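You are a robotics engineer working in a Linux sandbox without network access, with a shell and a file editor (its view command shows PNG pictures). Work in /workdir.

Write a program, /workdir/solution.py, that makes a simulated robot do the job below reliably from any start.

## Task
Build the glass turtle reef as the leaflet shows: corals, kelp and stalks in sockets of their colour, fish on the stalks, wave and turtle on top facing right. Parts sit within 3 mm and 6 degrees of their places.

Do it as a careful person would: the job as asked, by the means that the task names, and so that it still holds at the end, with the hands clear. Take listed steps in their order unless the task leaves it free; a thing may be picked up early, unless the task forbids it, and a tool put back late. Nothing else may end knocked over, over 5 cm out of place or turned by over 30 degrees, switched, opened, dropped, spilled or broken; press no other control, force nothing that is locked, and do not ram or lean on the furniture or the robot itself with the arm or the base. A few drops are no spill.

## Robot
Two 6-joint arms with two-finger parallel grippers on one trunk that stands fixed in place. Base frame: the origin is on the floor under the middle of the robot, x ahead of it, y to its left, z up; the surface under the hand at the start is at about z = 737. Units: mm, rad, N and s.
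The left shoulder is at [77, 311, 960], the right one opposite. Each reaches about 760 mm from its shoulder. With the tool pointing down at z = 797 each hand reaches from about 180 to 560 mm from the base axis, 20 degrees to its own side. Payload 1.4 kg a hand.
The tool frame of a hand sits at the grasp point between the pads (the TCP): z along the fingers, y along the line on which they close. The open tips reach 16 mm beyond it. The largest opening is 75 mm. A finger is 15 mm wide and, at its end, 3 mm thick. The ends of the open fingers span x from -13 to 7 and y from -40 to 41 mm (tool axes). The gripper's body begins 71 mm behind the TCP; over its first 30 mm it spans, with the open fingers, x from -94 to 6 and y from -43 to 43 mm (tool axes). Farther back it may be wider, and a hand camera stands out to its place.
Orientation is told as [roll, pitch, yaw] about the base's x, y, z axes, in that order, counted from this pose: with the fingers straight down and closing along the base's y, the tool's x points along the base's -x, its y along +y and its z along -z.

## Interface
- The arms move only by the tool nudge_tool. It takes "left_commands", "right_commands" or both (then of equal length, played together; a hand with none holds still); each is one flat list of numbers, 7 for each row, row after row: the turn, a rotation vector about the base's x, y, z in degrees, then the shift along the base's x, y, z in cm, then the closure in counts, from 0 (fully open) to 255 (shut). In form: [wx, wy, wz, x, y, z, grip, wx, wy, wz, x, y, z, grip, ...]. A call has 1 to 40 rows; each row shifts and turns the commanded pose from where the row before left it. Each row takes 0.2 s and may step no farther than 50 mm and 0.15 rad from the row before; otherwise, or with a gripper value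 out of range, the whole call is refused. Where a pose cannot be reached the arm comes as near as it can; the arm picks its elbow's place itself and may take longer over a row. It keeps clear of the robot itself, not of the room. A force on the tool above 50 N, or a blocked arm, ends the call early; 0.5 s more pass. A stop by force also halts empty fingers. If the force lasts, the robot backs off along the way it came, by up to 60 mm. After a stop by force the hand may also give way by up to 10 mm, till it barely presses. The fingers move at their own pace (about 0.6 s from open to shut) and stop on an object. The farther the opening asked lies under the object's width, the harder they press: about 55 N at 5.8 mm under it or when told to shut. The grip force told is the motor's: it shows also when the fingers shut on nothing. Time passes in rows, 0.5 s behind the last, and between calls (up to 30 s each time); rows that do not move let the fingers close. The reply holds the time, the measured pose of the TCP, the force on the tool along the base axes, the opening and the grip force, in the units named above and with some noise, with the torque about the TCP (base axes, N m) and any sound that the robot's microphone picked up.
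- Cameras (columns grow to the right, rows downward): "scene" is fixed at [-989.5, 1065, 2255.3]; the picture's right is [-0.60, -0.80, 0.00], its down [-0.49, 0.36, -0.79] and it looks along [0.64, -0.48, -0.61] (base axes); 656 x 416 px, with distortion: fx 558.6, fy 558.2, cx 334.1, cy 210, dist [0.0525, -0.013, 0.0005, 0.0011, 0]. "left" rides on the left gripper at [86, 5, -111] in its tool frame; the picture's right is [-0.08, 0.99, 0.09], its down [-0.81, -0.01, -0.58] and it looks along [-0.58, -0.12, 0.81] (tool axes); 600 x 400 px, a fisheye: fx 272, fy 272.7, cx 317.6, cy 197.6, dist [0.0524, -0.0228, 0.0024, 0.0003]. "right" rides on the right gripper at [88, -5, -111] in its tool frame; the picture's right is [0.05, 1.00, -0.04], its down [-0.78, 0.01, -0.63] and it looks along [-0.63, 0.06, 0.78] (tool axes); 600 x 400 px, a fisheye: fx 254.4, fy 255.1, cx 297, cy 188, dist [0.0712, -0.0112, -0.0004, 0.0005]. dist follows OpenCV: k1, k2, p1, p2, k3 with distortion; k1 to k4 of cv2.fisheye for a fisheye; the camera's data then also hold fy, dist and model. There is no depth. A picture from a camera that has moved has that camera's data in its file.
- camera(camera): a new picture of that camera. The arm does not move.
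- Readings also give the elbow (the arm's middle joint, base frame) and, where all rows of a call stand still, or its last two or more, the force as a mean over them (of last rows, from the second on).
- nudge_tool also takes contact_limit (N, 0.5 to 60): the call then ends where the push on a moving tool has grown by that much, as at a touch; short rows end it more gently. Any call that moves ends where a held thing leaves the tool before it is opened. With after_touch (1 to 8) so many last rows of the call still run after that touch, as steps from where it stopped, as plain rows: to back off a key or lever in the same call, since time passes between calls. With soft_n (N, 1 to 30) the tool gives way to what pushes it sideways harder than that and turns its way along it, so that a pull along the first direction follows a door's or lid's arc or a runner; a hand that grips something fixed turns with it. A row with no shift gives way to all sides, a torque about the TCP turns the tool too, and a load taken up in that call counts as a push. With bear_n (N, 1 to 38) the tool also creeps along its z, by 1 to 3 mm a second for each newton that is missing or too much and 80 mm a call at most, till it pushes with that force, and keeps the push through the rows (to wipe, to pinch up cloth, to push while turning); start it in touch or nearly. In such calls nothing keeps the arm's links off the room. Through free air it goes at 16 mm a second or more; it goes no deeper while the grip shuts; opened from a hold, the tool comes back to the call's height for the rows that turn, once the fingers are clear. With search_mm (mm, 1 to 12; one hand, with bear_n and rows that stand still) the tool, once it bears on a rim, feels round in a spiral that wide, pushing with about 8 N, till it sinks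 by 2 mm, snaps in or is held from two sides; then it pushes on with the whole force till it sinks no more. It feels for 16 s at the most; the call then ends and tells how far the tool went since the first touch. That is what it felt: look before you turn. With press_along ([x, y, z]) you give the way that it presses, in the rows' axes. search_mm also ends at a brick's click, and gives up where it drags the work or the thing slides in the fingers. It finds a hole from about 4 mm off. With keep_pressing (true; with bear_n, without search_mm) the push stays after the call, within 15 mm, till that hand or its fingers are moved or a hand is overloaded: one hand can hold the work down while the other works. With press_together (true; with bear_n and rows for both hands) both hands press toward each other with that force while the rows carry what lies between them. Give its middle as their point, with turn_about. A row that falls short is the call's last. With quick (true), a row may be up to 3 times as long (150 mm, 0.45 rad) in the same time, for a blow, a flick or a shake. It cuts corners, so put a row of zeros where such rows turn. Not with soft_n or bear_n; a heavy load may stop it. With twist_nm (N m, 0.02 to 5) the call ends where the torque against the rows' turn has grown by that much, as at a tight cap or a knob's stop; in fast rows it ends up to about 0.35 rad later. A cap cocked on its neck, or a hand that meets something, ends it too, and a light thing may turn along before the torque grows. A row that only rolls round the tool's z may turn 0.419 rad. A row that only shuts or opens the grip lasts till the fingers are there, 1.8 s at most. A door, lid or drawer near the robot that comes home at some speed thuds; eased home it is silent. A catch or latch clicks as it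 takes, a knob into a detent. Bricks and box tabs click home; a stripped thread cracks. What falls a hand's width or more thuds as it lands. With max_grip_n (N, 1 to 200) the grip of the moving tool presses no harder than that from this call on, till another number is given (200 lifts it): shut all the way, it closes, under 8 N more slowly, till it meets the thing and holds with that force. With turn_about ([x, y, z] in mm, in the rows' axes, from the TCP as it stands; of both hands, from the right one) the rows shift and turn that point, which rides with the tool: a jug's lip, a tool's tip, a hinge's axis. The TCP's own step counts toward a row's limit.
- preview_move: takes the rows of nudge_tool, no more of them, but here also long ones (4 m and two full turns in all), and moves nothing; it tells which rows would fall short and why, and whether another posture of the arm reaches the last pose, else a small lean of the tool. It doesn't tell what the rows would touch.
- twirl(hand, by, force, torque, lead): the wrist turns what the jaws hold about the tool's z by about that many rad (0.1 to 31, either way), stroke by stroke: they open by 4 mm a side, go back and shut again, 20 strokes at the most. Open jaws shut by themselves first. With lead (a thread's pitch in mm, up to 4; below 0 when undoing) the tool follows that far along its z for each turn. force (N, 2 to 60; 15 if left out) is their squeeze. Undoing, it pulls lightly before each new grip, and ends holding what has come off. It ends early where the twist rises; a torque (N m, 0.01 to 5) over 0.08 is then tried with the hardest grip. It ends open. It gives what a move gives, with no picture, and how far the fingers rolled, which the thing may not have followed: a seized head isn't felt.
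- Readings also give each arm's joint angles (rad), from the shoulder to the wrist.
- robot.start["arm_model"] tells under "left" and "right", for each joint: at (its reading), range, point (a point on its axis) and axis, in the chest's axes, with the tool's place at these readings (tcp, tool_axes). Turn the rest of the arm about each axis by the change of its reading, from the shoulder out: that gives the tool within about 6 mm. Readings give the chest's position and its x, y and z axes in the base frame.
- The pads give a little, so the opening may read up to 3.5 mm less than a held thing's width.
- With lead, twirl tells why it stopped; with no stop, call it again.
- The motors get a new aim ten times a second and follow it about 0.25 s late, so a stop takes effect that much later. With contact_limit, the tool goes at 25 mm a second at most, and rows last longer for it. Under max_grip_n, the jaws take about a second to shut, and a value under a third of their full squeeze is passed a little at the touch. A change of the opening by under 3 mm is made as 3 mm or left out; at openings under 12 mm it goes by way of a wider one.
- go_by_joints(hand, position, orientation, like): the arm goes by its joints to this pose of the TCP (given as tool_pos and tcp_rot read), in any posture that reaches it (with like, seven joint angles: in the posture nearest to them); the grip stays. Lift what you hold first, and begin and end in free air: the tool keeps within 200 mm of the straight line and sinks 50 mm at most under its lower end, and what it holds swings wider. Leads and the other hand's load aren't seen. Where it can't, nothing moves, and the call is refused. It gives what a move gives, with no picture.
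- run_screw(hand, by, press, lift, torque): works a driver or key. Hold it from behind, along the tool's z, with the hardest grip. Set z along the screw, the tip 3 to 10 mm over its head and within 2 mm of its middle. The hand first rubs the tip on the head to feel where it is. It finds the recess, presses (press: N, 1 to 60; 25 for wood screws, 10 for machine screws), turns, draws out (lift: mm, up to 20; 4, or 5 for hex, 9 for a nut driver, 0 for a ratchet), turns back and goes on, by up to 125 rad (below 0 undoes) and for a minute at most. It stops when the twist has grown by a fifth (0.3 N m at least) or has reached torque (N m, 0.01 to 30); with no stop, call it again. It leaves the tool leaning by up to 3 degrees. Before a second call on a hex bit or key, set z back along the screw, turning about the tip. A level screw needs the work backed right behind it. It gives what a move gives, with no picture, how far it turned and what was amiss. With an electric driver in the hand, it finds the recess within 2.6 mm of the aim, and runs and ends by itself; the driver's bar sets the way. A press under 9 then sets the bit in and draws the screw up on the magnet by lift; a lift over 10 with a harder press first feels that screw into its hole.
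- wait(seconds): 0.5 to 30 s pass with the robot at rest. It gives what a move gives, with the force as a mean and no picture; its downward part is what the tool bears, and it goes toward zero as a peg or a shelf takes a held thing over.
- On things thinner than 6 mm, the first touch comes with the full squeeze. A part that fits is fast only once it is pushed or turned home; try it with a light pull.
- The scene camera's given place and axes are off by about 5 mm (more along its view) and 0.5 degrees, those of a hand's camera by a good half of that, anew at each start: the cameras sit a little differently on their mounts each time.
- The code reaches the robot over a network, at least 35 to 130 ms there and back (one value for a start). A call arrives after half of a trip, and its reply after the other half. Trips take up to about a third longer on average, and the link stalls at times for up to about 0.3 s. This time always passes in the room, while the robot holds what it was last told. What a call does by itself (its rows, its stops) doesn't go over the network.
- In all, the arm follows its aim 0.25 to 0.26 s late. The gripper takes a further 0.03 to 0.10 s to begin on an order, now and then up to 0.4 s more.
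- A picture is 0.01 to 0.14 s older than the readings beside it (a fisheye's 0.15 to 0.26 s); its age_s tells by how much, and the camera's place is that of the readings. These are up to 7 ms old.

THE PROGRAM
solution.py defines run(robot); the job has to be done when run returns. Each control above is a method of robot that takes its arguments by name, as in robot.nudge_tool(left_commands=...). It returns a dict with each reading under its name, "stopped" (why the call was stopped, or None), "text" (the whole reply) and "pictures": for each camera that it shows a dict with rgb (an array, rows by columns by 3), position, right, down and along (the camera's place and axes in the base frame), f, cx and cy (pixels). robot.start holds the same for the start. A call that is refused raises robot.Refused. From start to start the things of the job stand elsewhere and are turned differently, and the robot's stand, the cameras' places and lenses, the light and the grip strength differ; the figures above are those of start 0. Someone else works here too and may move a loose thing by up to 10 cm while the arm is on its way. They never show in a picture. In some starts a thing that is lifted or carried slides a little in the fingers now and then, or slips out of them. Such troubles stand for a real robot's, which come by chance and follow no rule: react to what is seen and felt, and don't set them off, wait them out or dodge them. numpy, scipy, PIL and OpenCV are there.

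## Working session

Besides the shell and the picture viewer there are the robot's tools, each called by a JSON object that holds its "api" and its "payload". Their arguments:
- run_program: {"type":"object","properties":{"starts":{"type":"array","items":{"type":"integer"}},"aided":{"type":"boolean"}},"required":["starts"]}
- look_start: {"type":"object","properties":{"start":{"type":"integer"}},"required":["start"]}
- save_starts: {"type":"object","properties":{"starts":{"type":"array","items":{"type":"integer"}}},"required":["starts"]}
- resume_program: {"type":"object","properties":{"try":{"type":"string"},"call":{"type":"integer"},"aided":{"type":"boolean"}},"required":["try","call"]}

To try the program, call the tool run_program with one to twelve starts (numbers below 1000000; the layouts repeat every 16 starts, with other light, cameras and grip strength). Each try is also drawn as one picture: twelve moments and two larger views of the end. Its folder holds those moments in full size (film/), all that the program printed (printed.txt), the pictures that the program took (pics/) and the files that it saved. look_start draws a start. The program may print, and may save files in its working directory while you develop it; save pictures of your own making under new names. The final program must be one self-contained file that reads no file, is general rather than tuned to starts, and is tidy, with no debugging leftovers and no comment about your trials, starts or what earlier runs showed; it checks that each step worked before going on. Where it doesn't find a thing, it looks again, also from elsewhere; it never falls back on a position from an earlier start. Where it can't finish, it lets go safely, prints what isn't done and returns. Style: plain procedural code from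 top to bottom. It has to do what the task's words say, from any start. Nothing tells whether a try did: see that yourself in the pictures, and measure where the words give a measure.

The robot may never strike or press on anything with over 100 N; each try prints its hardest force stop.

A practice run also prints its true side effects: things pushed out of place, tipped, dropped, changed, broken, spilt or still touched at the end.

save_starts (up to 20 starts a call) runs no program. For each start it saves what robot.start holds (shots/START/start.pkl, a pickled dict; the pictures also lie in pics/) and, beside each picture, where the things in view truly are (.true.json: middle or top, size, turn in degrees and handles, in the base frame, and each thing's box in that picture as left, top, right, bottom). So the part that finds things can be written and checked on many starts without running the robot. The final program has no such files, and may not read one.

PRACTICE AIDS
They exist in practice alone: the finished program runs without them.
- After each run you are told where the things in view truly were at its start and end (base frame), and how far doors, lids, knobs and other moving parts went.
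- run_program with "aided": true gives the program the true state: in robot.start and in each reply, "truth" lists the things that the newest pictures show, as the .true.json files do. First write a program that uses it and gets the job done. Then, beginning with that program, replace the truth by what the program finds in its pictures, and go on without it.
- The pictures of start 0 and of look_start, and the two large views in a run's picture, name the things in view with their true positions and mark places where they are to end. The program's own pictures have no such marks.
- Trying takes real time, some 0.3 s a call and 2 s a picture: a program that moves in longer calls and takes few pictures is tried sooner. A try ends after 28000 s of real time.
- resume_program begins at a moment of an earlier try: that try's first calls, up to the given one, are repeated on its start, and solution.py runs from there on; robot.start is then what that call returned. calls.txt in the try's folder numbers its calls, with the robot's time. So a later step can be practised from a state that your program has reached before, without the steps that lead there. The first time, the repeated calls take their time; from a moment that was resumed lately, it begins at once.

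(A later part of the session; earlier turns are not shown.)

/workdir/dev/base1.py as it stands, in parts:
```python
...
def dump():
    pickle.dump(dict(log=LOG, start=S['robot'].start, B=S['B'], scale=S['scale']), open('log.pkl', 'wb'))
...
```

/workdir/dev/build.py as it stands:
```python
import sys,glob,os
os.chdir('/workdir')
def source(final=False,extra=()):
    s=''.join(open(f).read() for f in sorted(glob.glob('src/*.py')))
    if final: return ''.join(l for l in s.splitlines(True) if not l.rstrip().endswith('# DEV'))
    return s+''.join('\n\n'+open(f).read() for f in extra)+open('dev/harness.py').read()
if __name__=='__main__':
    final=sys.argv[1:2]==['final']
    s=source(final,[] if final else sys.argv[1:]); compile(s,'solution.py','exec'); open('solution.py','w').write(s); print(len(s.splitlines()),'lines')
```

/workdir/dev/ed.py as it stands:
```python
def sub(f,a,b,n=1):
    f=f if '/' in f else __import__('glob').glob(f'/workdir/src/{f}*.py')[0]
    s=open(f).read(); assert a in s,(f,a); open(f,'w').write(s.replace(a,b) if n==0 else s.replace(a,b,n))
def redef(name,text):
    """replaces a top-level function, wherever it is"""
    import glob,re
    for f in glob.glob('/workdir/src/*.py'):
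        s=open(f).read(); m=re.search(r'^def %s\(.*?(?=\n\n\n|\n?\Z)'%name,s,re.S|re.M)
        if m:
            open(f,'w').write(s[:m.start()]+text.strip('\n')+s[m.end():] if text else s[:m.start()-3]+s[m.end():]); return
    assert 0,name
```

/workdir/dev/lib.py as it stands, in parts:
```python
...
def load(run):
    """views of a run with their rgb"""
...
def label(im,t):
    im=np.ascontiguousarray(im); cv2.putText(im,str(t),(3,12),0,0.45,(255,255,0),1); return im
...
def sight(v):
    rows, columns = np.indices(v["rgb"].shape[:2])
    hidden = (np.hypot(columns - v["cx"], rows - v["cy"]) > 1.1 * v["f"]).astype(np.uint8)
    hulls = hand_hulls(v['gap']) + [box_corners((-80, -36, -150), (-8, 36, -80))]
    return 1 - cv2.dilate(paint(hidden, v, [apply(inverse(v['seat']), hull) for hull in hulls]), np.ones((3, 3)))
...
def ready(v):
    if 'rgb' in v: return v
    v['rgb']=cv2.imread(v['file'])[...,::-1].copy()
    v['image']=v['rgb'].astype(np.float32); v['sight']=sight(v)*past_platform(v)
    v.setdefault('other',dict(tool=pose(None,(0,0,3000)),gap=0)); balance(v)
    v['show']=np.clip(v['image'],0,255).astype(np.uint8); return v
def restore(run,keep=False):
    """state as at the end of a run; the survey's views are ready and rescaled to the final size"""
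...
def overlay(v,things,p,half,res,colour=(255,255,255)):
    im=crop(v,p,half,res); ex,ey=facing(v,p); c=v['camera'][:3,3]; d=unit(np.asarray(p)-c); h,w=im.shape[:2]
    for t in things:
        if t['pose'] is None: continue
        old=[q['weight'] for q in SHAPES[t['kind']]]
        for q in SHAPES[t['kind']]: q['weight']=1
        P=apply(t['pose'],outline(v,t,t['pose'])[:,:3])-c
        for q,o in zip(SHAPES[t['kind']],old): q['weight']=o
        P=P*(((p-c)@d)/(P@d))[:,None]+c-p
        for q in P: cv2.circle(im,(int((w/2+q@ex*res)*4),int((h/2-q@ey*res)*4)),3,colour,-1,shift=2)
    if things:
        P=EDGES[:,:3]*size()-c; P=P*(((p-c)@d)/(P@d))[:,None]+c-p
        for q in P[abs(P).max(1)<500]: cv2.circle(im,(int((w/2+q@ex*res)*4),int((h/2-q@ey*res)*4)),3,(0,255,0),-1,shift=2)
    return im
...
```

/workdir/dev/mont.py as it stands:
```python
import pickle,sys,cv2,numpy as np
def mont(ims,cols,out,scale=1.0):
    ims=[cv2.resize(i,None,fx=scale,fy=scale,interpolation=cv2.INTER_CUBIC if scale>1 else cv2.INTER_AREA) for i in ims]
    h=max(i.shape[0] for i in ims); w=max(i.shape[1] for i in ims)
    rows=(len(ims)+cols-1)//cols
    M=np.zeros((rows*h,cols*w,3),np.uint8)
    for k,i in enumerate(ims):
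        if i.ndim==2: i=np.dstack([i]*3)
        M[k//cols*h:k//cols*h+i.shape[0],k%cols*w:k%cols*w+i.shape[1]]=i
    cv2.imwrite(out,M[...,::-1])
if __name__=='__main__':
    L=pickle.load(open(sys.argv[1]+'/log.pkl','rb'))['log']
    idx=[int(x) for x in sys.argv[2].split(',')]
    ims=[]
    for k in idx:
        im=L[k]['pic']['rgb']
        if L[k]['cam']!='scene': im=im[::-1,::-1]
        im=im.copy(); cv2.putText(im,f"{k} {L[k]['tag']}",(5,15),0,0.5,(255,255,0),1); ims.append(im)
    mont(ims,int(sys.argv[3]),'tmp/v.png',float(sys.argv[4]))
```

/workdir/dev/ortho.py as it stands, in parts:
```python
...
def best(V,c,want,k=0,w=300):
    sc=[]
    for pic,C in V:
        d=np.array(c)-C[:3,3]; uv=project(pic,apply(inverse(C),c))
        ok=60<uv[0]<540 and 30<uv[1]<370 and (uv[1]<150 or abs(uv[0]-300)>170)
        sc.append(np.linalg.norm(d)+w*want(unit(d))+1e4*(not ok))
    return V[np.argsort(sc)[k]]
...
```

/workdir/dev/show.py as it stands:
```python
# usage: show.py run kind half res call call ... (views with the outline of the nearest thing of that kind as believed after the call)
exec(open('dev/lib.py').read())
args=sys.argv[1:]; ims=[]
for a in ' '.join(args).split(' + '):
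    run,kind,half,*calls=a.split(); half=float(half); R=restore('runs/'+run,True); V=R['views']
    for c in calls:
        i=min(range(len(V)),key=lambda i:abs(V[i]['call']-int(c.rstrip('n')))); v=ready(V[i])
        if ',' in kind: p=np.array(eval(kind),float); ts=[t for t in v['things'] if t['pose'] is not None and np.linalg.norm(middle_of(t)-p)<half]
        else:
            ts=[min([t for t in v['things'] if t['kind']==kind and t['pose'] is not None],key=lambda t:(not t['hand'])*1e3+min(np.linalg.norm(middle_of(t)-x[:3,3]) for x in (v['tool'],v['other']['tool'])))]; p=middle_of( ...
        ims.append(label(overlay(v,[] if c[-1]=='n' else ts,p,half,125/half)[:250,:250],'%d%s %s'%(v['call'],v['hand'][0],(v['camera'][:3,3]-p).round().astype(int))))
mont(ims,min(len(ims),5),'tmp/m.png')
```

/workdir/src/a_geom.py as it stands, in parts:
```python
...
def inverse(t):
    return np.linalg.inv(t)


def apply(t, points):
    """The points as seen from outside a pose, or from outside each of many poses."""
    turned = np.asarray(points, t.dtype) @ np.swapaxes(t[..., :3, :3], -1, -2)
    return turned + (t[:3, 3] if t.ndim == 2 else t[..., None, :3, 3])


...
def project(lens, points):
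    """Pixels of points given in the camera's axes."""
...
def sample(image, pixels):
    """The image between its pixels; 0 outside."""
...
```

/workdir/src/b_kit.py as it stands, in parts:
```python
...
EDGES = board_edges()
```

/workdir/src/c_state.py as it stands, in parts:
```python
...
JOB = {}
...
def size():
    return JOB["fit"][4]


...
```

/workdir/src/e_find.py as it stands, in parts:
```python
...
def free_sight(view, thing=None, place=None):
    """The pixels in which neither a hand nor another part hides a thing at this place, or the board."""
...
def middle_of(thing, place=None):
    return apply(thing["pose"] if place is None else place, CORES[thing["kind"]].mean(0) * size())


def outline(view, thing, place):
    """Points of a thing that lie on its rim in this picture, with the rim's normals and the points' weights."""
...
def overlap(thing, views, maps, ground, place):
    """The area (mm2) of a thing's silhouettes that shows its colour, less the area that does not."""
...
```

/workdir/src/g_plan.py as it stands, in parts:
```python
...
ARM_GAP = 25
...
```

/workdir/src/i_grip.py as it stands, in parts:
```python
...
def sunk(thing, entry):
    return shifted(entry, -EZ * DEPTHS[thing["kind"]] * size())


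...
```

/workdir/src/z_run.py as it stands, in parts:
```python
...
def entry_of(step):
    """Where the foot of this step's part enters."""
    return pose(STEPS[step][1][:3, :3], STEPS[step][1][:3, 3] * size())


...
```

View /workdir/tmp/m.png

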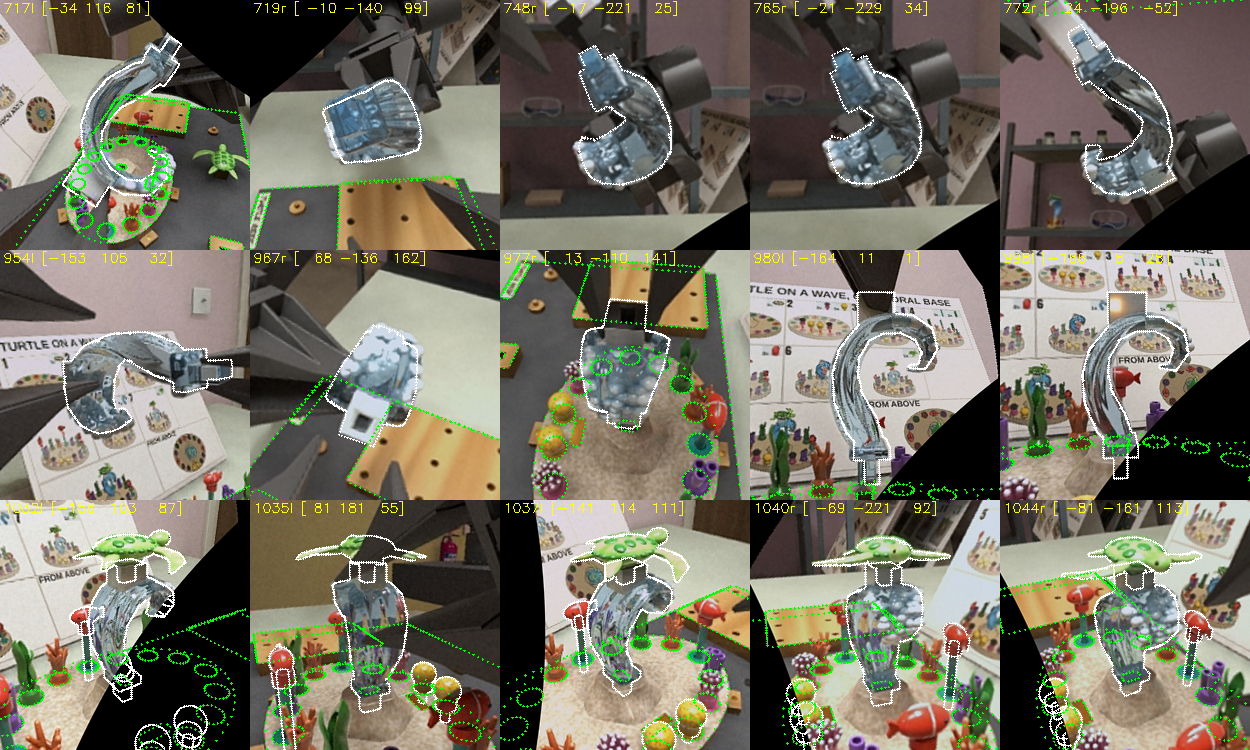

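```bash
cd /workdir && W=150 dev/ev runs/020_start49 | awk -F'[][]' '$2>=615 && $2<=925' | grep -v FAILED | head -70;  python3 dev/show.py 020_start49 wave 75 627 635 638 646 649 690 700 720 740 760
```

```text
[615] CONFIRM fish 2 share 0.75 [-1.26 -3.42 -3.96 -0.32 -0.86 0.18]
[615] STEP 17 True
[615] PLAN 18 wave 7.9 [-139.52 -22.17 13.7] ['right', 18.62, None, '']
[622] CONFIRM wave 3 share 0.58 [-0.48 0.68 0.09 -0.93 -0.32 0.89]
[622] search wave [-165.95 26.4 26.57] share 0.57 [-140.5 -22.54 14.62] up [-0.48 0.87 0.11] x [-0.87 -0.47 -0.13]
[622] PLAN 18 wave 7.9 [-140.45 -22.49 14.59] ['right', 18.62, None, '']
[626] CONFIRM wave 1 share 0.53 [0.96 0.19 -0.38 0.59 -0.21 0.18]
[631] TAKE wave right gap 19.8 of 18.6 lean 24
[633] PLAN 18 wave 5.6 [-140.18 -23.77 43.41] ['left', 20.776, None, ([-66.27, -16.12, 149.11])]
[637] HELD wave 2 share 0.36 [-6.75 7.94 -5.85 -12.3 -6.33 4.99]
[639] CONFIRM wave 1 share 0.35 [0.39 -0.52 1.61 1.02 0.27 -0.23]
[643] TAKE wave left gap 21.1 of 20.8 lean 50
[646] PLAN 18 wave 0.0 [-81.69 -25.21 145.39] [None, None, True, ([4.9 , -0. , 24.11])]
[651] HELD wave 2 share 0.31 [2.65 6.47 1.16 -14.46 6.16 2.89]
[666] TAP wave 0 [-1.1 1.19 1.06] [-2.36 0.42 -5.36] [-0.4, -1.6, 7.3]
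[679] TAP wave 1 [3.27 -1.81 2.12] [3.39 -1.53 1.47] [-0.8, 0.6, 16.9]
[696] TAP wave 2 [-1.24 2.37 0.93] [-2.82 1.84 -8.32] [-0.5, -1.8, 6.0]
[701] CONFIRM wave 2 share 0.34 [1.77 1.61 -8.72 0.45 -0.07 -8.83]
[701] PLAN 18 wave 0.5 [5.35 -0.07 21.64] ['right', 20.776, None, '']
[704] CONFIRM wave 1 share 0.23 [-0.4 0.42 -3.43 0.01 0.28 0.23]
[706] CONFIRM wave 2 share 0.24 [0.56 -2.15 5.26 0.2 -0.28 -0.62]
[725] search wave [-0.05 -12.2 104.97] share 0.30 [1.92 -75.54 102.47] up [0.1 0.98 -0.14] x [-0.22 -0.12 -0.97]
[725] PLAN 18 wave 2.6 [1.92 -75.54 102.47] ['left', 18.326, None, '']
[731] CONFIRM wave 3 share 0.23 [-0.88 -9.25 6.3 -1.45 -0.75 0.07]
[734] CONFIRM wave 4 share 0.13 [1. -4.99 6.01 0.47 4.21 2.14]
[754] search wave [7.85 -17.55 107.75] share 0.42 [5.82 5.41 26.42] up [-0.03 -0.09 1.] x [-0.03 -0.99 -0.09]
[754] PLAN 18 wave 0.9 [5.82 5.41 26.42] ['left', 20.776, None, '']
[760] CONFIRM wave 3 share 0.33 [0.08 1.95 -7.04 -0.41 -0.37 -1.84]
[760] PLAN 18 wave 1.0 [5.41 5.03 24.58] ['left', 20.776, None, '']
[763] CONFIRM wave 1 share 0.41 [0.11 -0.22 3.21 0.03 -0.04 0.22]
[769] TAKE wave left gap 24.6 of 20.8 lean 15
[771] PLAN 18 wave 0.0 [7.74 4.63 54.45] [None, None, True, ([4.9 , -0. , 24.11])]
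[775] HELD wave 2 share 0.25 [-0.08 -3.05 6.21 1.86 -0.1 4.09]
[775] PLAN 18 wave 2.0 [-0.54 4.79 43.38] [None, None, True, ([4.9 , -0. , 24.11])]
[779] HELD wave 2 share 0.27 [-1.18 -3.52 4.68 2.6 -2.06 2.47]
[779] PLAN 18 wave 5.0 [2.4 1.11 49.51] [None, None, True, ([4.9 , 0. , 24.11])]
[785] HELD wave 2 share 0.28 [-0.73 1.79 -5.15 -0.12 -2.12 -3.16]
[803] TAP wave 0 [0.52 -0. 1.98] [-0.74 -1.1 -11.39] [0.6, -1.5, 0.8]
[808] CONFIRM wave 2 share 0.39 [0.83 0.53 -10.73 0.25 0.28 0.85]
[808] PLAN 18 wave 1.0 [5.15 0.28 24.96] ['right', 18.326, None, '']
[811] CONFIRM wave 1 share 0.27 [-2.65 -0.82 6.75 -0.05 0.01 0.4]
[815] TAKE wave right gap 18.6 of 18.3 lean 73
[817] PLAN 18 wave 0.0 [-0.17 -13.42 31.17] [None, None, True, ([4.9 , 0. , 24.11])]
[821] HELD wave 2 share 0.27 [9.4 -1.8 7.3 1.36 18.6 10.36]
[821] PLAN 18 wave 1.3 [8.04 30.82 87.26] [None, None, True, ([4.9 , -0. , 24.11])]
[826] HELD wave 2 share 0.27 [-3.12 -0.69 1.57 -0.68 -3.78 6.89]
[826] PLAN 18 wave 2.6 [8.94 8.1 80.12] [None, None, True, ([4.9 , 0. , 24.11])]
[831] HELD wave 2 share 0.30 [0.04 -0.21 0.93 0.51 1.66 -1.76]
[843] TAP wave 0 [0.28 -0.57 16.01] [2.93 1.61 13.6] [-0.4, 0.1, 0.6]
[856] TAP wave 1 [1.6 -0.04 11.15] [1.77 2.3 9.81] [0.8, 1.2, 10.1]
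[869] TAP wave 2 [-1.62 2.56 7.06] [1.11 5.61 6.73] [-1.4, -3.7, 16.7]
[882] TAP wave 3 [0.26 -0.32 2.77] [1.98 1.8 2.68] [-2.5, 2.1, 16.0]
[895] TAP wave 4 [-0.1 0.69 2.14] [0.51 3.2 1.06] [-1.3, 0.4, 18.5]
[897] PLAN 18 wave 4.6 [3.53 -1.83 43.31] [None, None, True, ([4.9 , -0. , 24.11])]
[902] HELD wave 2 share 0.24 [10.23 -0.91 -0.58 -0.35 10.89 -2.2]
[902] PLAN 18 wave 4.8 [20.62 -0.51 49.03] [None, None, None, ([-143.1 , 78.63, 3.23])]
[907] HELD wave 2 share 0.13 [-0.24 1.09 -6.47 -2.45 -0.41 1.52]
[907] PLAN 18 wave 6.6 [-145.47 83.5 24.25] [None, None, True, ([4.9 , -0. , 24.11])]
[911] HELD wave 2 share 0.16 [-4. 0.72 0.34 -3.54 -16. -2.97]
[911] PLAN 18 wave 6.8 [-3.05 -9.39 31.68] [None, None, None, ([-143.09, 78.62, 3.23])]
[916] HELD wave 2 share 0.14 [-8.76 5. 4.51 -5.33 -22.41 18.52]
[916] PLAN 18 wave 8.6 [-152.67 71.91 8.52] [None, None, True, ([4.9 , -0. , 24.11])]
[917] PLAN 18 wave 8.8 [-6.69 -14.39 26.48] [None, None, None, ([-143.09, 78.63, 3.23])]
[918] PLAN 18 wave 10.6 [-150.93 62.89 9.31] [None, None, True, ([4.9 , -0. , 24.11])]
[922] HELD wave 2 share 0.13 [-6.98 6.3 -2.62 -9.42 -19.54 5.59]
[922] PLAN 18 wave 10.8 [2.84 -1.14 49.02] [None, None, None, ([-143.09, 78.63, 3.23])]Traceback (most recent call last):
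  File "/workdir/dev/show.py", line 10, in <module>
    ts=[min([t for t in v['things'] if t['kind']==kind and t['pose'] is not None],key=lambda t:(not t['hand'])*1e3+min(np.linalg.norm(middle_of(t)-x[:3,3]) for x in (v['tool'],v['other']['tool'])))]; p=middle_of(ts[0])
        ~~~^^^^^^^^^^^^^^^^^^^^^^^^^^^^^^^^^^^^^^^^^^^^^^^^^^^^^^^^^^^^^^^^^^^^^^^^^^^^^^^^^^^^^^^^^^^^^^^^^^^^^^^^^^^^^^^^^^^^^^^^^^^^^^^^^^^^^^^^^^^^^^^^^^^^^^^^^^^^^^^^^^^^^^^^^^^^^^^^^^^^^^^^^^
ValueError: min() iterable argument is empty
```

View /workdir/tmp/m.png

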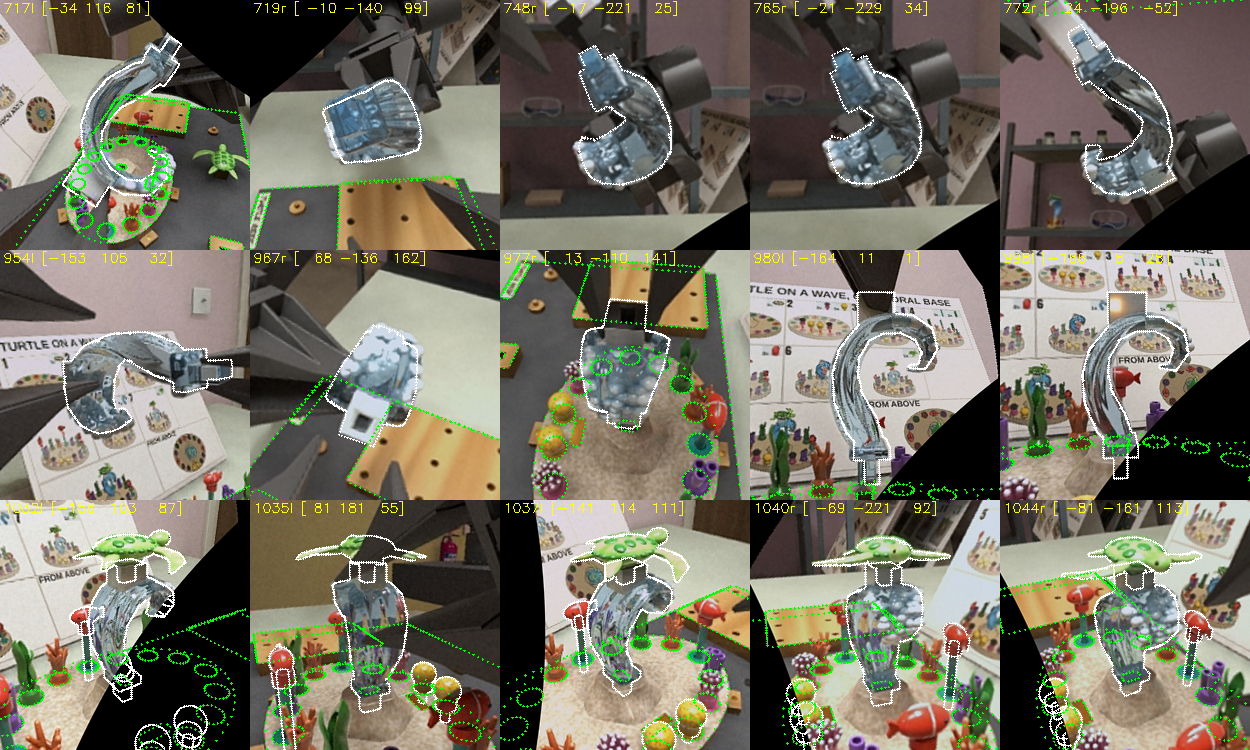

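```bash
cd /workdir && python3 - <<'E'
exec(open('dev/ed.py').read())
sub('dev/lib.py',"    if things:\n        P=EDGES","    if things and os.environ.get('E'):\n        P=EDGES")
sub('dev/show.py',"125/half)[:250,:250]","S/2/half)[:S,:S]")
sub('dev/show.py',"ims=[]\n","ims=[]; S=int(os.environ.get('S',250))\n")
sub('dev/show.py',"min(len(ims),5)","min(len(ims),1300//S)")
E
S=320 python3 dev/show.py 020_start49 wave 70 635 637 639 648 651 700 701 808 + 020_start54 wave 70 977n 980n 1037n 1044n
```

```text
(no output)
```

View /workdir/tmp/m.png

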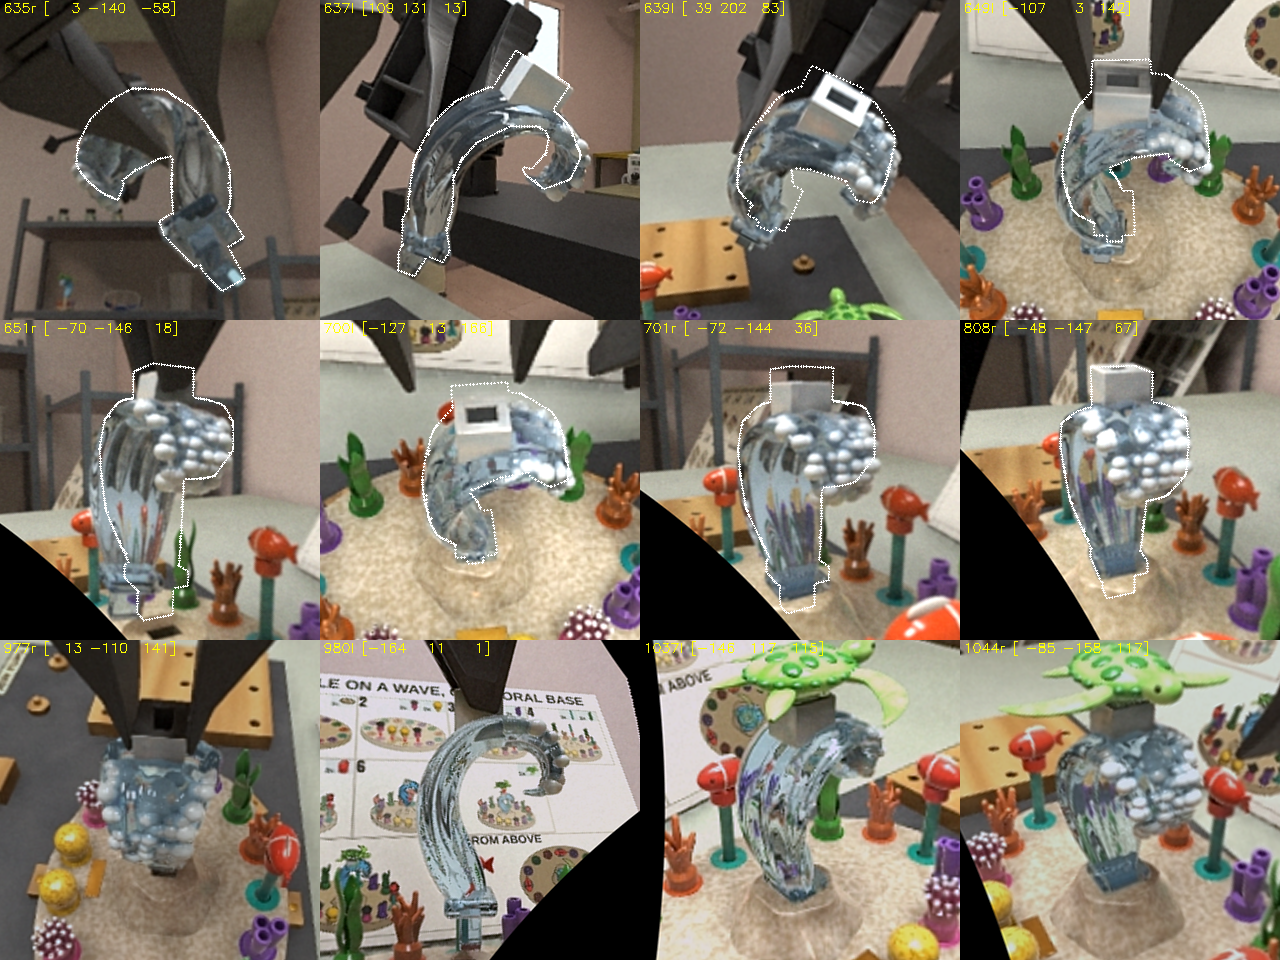

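```bash
cd /workdir
cat > dev/w_set.py <<'E'
# labelled wave views -> tmp/wset.pkl
exec(open('dev/lib.py').read())
out=[]
for run,spans in (('020_start54',[(699,711,0),(996,1090,1)]),('020_start55',[(830,880,0),(1103,1270,1)]),('020_start49',[(616,627,0),(699,764,1),(806,812,1)]),('020_start52',[(728,742,0)]),('020_start59',[(878,892,0)]),('020_start48',[(845,858,0)])):
    R=restore('runs/'+run,True); V=R['views']
    for a,b,slot in spans:
        vs=[v for v in V if a<=v['call']<=b and v['located']]
        w=[t for v in vs for t in v['things'] if t['kind']=='wave' and t['pose'] is not None and not t['hand']][-1]
        place=sunk(w,entry_of(18)) if slot else w['pose']
        for v in vs:
            JOB['things']=v['things']; t=[t for t in v['things'] if t['kind']=='wave'][0]
            if t['hand']: continue
            t['pose']=place; ready(v); free=free_sight(v,t,place)
            rows=outline(v,t,place); ok=sample(free,project(v,apply(inverse(v['camera'])@place,rows[:,:3])))>.99
            if ok.mean()>.4: out.append(dict({k:v[k] for k in 'f fy cx cy dist model camera call hand'.split()},image=v['image'].astype(np.float16),sight=free.astype(np.uint8),place=place,size=size(),run=run,slot=slot))
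            for k in ('rgb','image','show','sight'): v.pop(k)
    print(run,len(out))
pickle.dump(out,open('tmp/wset.pkl','wb'))
ims=[]
for v in out[::len(out)//20][:20]:
    JOB['fit'][4]=v['size']; v['rgb']=v['show']=np.clip(v['image'],0,255).astype(np.uint8); t=dict(kind='wave',pose=v['place'])
    ims.append(label(overlay(v,[t],middle_of(t),70,125/70)[:250,:250],'%s %d'%(v['run'][-2:],v['call'])))
mont(ims,5,'tmp/m.png')
E
OMP_NUM_THREADS=1 python3 dev/w_set.py
```

```text
020_start54 28
020_start55 76
020_start49 107
020_start52 111
020_start59 115
020_start48 119
```

View /workdir/tmp/m.png

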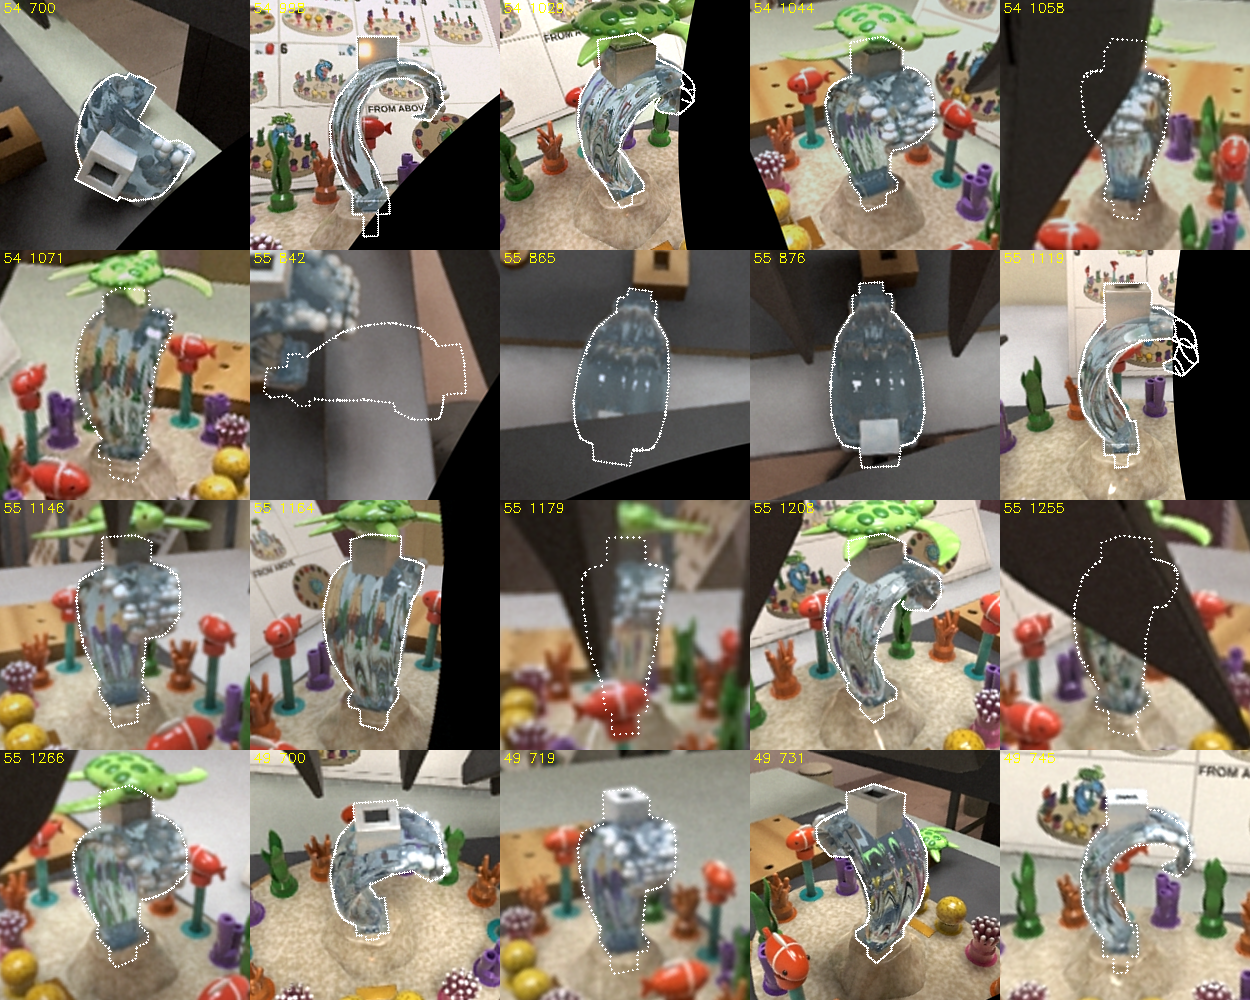

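```bash
cd /workdir && cat > dev/w_feat.py <<'E'
exec(open('dev/lib.py').read())
from scipy.optimize import minimize
W=[v for v in pickle.load(open('tmp/wset.pkl','rb')) if v['slot'] or v['run'][-2:]!='55']
JOB['fit']=np.ones(41); JOB['things']=[]
steps=np.arange(-18,18.01,0.5); P=[];G=[];X=[]
for k,v in enumerate(W):
    JOB['fit'][4]=v['size']; t=dict(kind='wave',pose=v['place']); im=v['image'].astype(np.float32)
    rows=outline(v,t,t['pose']); z=rows[:,2]/size()
    rows=rows[((z>16)|(not v['slot']))&(rows[:,0]<18)&(z<99)]
    px=project(v,apply(inverse(v['camera'])@t['pose'],rows[:,:3])); n=rows[:,3:5]
    g=px[:,None]+n[:,None]*steps[:,None]; ok=(sample(v['sight'].astype(np.float32),g)>.99).all(1)
    if ok.sum()<5: continue
    P.append(np.stack([sample(im,g+n[:,None,::-1]*(j,-j)) for j in range(-3,4)],2)[ok]); G+=[k]*ok.sum(); X.append(rows[ok,:3])
P=np.vstack(P); G=np.array(G); X=np.vstack(X); print(P.shape)
U=lambda a,n: ndimage.uniform_filter1d(a,n,axis=1)
def feats(P,w):
    L=np.log(P[:,:,3-w:4+w].mean(2)+12); b=L@np.float32((-1,.3,.7))
    sl=np.linalg.norm(np.roll(L,2,1)-np.roll(L,-2,1),axis=2); e=sl/(sl+0.15)
    bl=np.tanh((b-.05)/.1)
    F=dict(edge=e,near_out=np.roll(U(e,5),-6,1),far_out=np.roll(U(e,7),-11,1),near_in=np.roll(U(e,5),6,1),far_in=np.roll(U(e,7),11,1),
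      b_in=np.roll(U(bl,5),3,1),b_far_in=np.roll(U(bl,9),10,1),b_out=np.roll(U(bl,5),-3,1),b_far_out=np.roll(U(bl,9),-10,1),
      bstep=np.tanh((np.roll(b,2,1)-np.roll(b,-2,1))/.1),bwide=np.tanh((np.roll(U(b,13),7,1)-np.roll(U(b,13),-7,1))/.15))
    return F
def train(F,names):
    A=np.stack([F[n] for n in names],-1)[:,16:-16]; s=steps[16:-16]; k=np.exp(-.5*(s/.9)**2)
    def f(w):
        p=np.exp(A@w); p/=p.sum(1,keepdims=True); q=p*k; t=q.sum(1); r=t/(t+.01)
        return -np.log(t+.01).mean(), -(((q/t[:,None]-p)[...,None]*A).sum(1)*r[:,None]).mean(0)
    r=minimize(f,np.zeros(len(names)),jac=True); best=s[(A@r.x).argmax(1)]
    print('%.3f hit %.2f bias %.2f'%(r.fun,(abs(best)<=1.5).mean(),best[abs(best)<=2].mean()),dict(zip(names,r.x.round(1))))
if __name__=='__main__':
  for w in (1,3):
    F=feats(P[::2],w); train(F,list(F))
    for names in (['edge'],['bstep'],['edge','near_out'],['edge','near_out','near_in'],['edge','near_out','bwide'],['edge','near_out','bstep','b_far_in','b_out'],['edge','near_out','near_in','b_in','b_out']): train(F,names)
E
OMP_NUM_THREADS=1 python3 dev/w_feat.py
```

```text
(11883, 73, 7, 3)
1.497 hit 0.52 bias -0.02 {'edge': 5.0, 'near_out': 2.7, 'far_out': -2.8, 'near_in': -0.1, 'far_in': 0.3, 'b_in': 0.8, 'b_far_in': 0.9, 'b_out': -2.7, 'b_far_out': -0.5, 'bstep': 0.1, 'bwide': 0.2}
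1.767 hit 0.37 bias 0.45 {'edge': 6.7}
1.780 hit 0.47 bias 0.15 {'bstep': 3.9}
1.766 hit 0.36 bias 0.41 {'edge': 6.7, 'near_out': 0.3}
1.766 hit 0.36 bias 0.40 {'edge': 6.8, 'near_out': 0.2, 'near_in': -0.3}
1.648 hit 0.44 bias 0.26 {'edge': 6.1, 'near_out': 0.3, 'bwide': 1.7}
1.542 hit 0.49 bias 0.24 {'edge': 5.7, 'near_out': 1.7, 'bstep': 0.4, 'b_far_in': 1.1, 'b_out': -2.4}
1.542 hit 0.50 bias 0.05 {'edge': 5.6, 'near_out': 1.5, 'near_in': 0.5, 'b_in': 1.5, 'b_out': -3.6}
1.484 hit 0.53 bias 0.00 {'edge': 5.2, 'near_out': 2.9, 'far_out': -2.7, 'near_in': -0.2, 'far_in': 0.2, 'b_in': 0.8, 'b_far_in': 1.1, 'b_out': -2.8, 'b_far_out': -0.4, 'bstep': 0.1, 'bwide': 0.2}
1.749 hit 0.39 bias 0.44 {'edge': 7.0}
1.761 hit 0.48 bias 0.13 {'bstep': 4.1}
1.746 hit 0.38 bias 0.32 {'edge': 7.0, 'near_out': 0.7}
1.745 hit 0.38 bias 0.32 {'edge': 7.0, 'near_out': 0.6, 'near_in': -0.4}
1.629 hit 0.45 bias 0.22 {'edge': 6.3, 'near_out': 0.7, 'bwide': 1.8}
1.522 hit 0.50 bias 0.20 {'edge': 5.8, 'near_out': 2.1, 'bstep': 0.4, 'b_far_in': 1.2, 'b_out': -2.5}
1.527 hit 0.52 bias 0.05 {'edge': 5.7, 'near_out': 1.8, 'near_in': 0.4, 'b_in': 1.6, 'b_out': -3.8}
```

```bash
cd /workdir
cp -r src tmp/src_020; cat dev/t_held.py dev/ed.py dev/t_find.py; cat dev/surveys | tr '\n' ' '
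```

```text
exec(open('dev/lib.py').read())
import re,collections
NEG,LAM,KS,MARG=eval(os.environ.get('P','.5,4,100,10'))
res=collections.defaultdict(list); rnd=np.random.default_rng(1)
for run in sys.argv[1:]:
    R=restore('runs/'+run,True); V=R['views']; nf=0
    for l in open(f'runs/{run}/notes.txt'):
        if 'TAKE' in l: fresh=True
        m=re.match(r'\[(\d+)\] HELD (\w+) (\d)',l)
        if not m or not fresh: continue
        fresh=False; nf+=m[2]=='fish'
        if m[2]=='fish' and nf>3 or m[3]=='1': continue
        c=int(m[1]); vs=[ready(dict(v)) for v in V if v['call']<=c and v['call']>c-6][-2:]; JOB['things']=vs[-1]['things']
        t=[t for t in JOB['things'] if t['hand']==vs[0]['hand'] and t['kind']==m[2]][-1]; tool=vs[0]['tool']; p0=t['pose']
        axes=block_diag(*[tool[:3,:3]]*2); pivot=np.eye(6); pivot[3:,:3]=np.cross(np.eye(3),p0[:3,3]-apply(tool,PAD)).T
        doubt=pivot@axes@np.diag([0.04,0.08,0.05,2,0.6,2])**2@axes.T@pivot.T
        p,sh=refind(t,vs,doubt); d=difference(p,p0); e=[]
        for step in ((0,0,0,5,0,0),(0,0,0,0,0,5),(0,.2,0,0,0,0),(0,.3,0,4,0,7)):
            t['pose']=nudged(p,pivot@axes@np.array(step)*rnd.choice([-1,1])); q,s2=refind(t,vs,doubt); e.append(np.linalg.norm((q-p)[:3,3]) if s2>LEAST_SHARE else -1)
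        t['pose']=p0; res[m[2]].append((sh,presence(t,vs,p[None])[0],np.linalg.norm(d[3:]),57*np.linalg.norm(d[:3]),*e))
        if np.linalg.norm(d[3:])>4.5 or sh<.3: print(run,c,m[2],np.array(res[m[2]][-1]).round(2))
for k,r in res.items():
    r=np.array(r); print(k[:4],len(r),'share %.2f/%.2f pres %.2f/%.2f move %.1f/%.1f rot %.1f'%(r[:,0].min(),np.median(r[:,0]),r[:,1].min(),np.median(r[:,1]),np.median(r[:,2]),r[:,2].max(),r[:,3].max()),'wrong',(r[:,4:]>1.5).sum(0),'none',(r[:,4:]<0).sum(0))
def sub(f,a,b,n=1):
    f=f if '/' in f else __import__('glob').glob(f'/workdir/src/{f}*.py')[0]
    s=open(f).read(); assert a in s,(f,a); open(f,'w').write(s.replace(a,b) if n==0 else s.replace(a,b,n))
def redef(name,text):
    """replaces a top-level function, wherever it is"""
    import glob,re
    for f in glob.glob('/workdir/src/*.py'):
        s=open(f).read(); m=re.search(r'^def %s\(.*?(?=\n\n\n|\n?\Z)'%name,s,re.S|re.M)
        if m:
            open(f,'w').write(s[:m.start()]+text.strip('\n')+s[m.end():] if text else s[:m.start()-3]+s[m.end():]); return
    assert 0,name
exec(open('dev/lib.py').read())
import time
LOG=[]
def note(*a): LOG.append(a)
def survey(run):
    R=restore('runs/'+run); JOB['things']=[dict(kind=kind, pose=None, hand=None, spot=None, goal=None,vague=False) for kind, _ in leaflet()]
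    return [v for v in R['views'][:12 if run>'015' else 14] if v['located']]
if __name__=='__main__':
  for run in sys.argv[1:]:
    V=survey(run); LOG.clear(); t0=time.time(); learn_colours(V); find_things(V); T,s=truth(int(run.split('start')[1])); out=[]
    for k,p,_ in T:
        d=min([np.linalg.norm((np.vstack(hulls_of(t)).max(0)+np.vstack(hulls_of(t)).min(0))/2-p) for t in known_things() if t['kind']==k]+[999])
        if d>4: out.append('%s%s off %.0f'%(k,p.round().astype(int),d))
    sc={}
    for a in LOG:
        if a[0]=='peg' and float(a[3])>-.3: sc[a[1][:4]]=min(sc.get(a[1][:4],9),float(a[3]))
    H=JOB['hues']
    print(run[-2:],'%.0fs'%(time.time()-t0),[round(H[c][0]) for c in('pink','red','orange','yellow')],*sc.values(),'|',*['%s:%s'%(a[1][:4],a[3][6:]) for a in LOG if a[0]=='search'],'|',[t['kind'] for t in JOB['things'] if t['pose'] is None] or '',*out,flush=True)
017_start33 017_start34 017_start35 017_start38 016_start18 016_start19 009_start16 009_start17 010_start20 010_start21 010_start22 010_start23 010_start24 010_start25 010_start26 011_start27 010_start28 013_start29 010_start30 011_start39 
```

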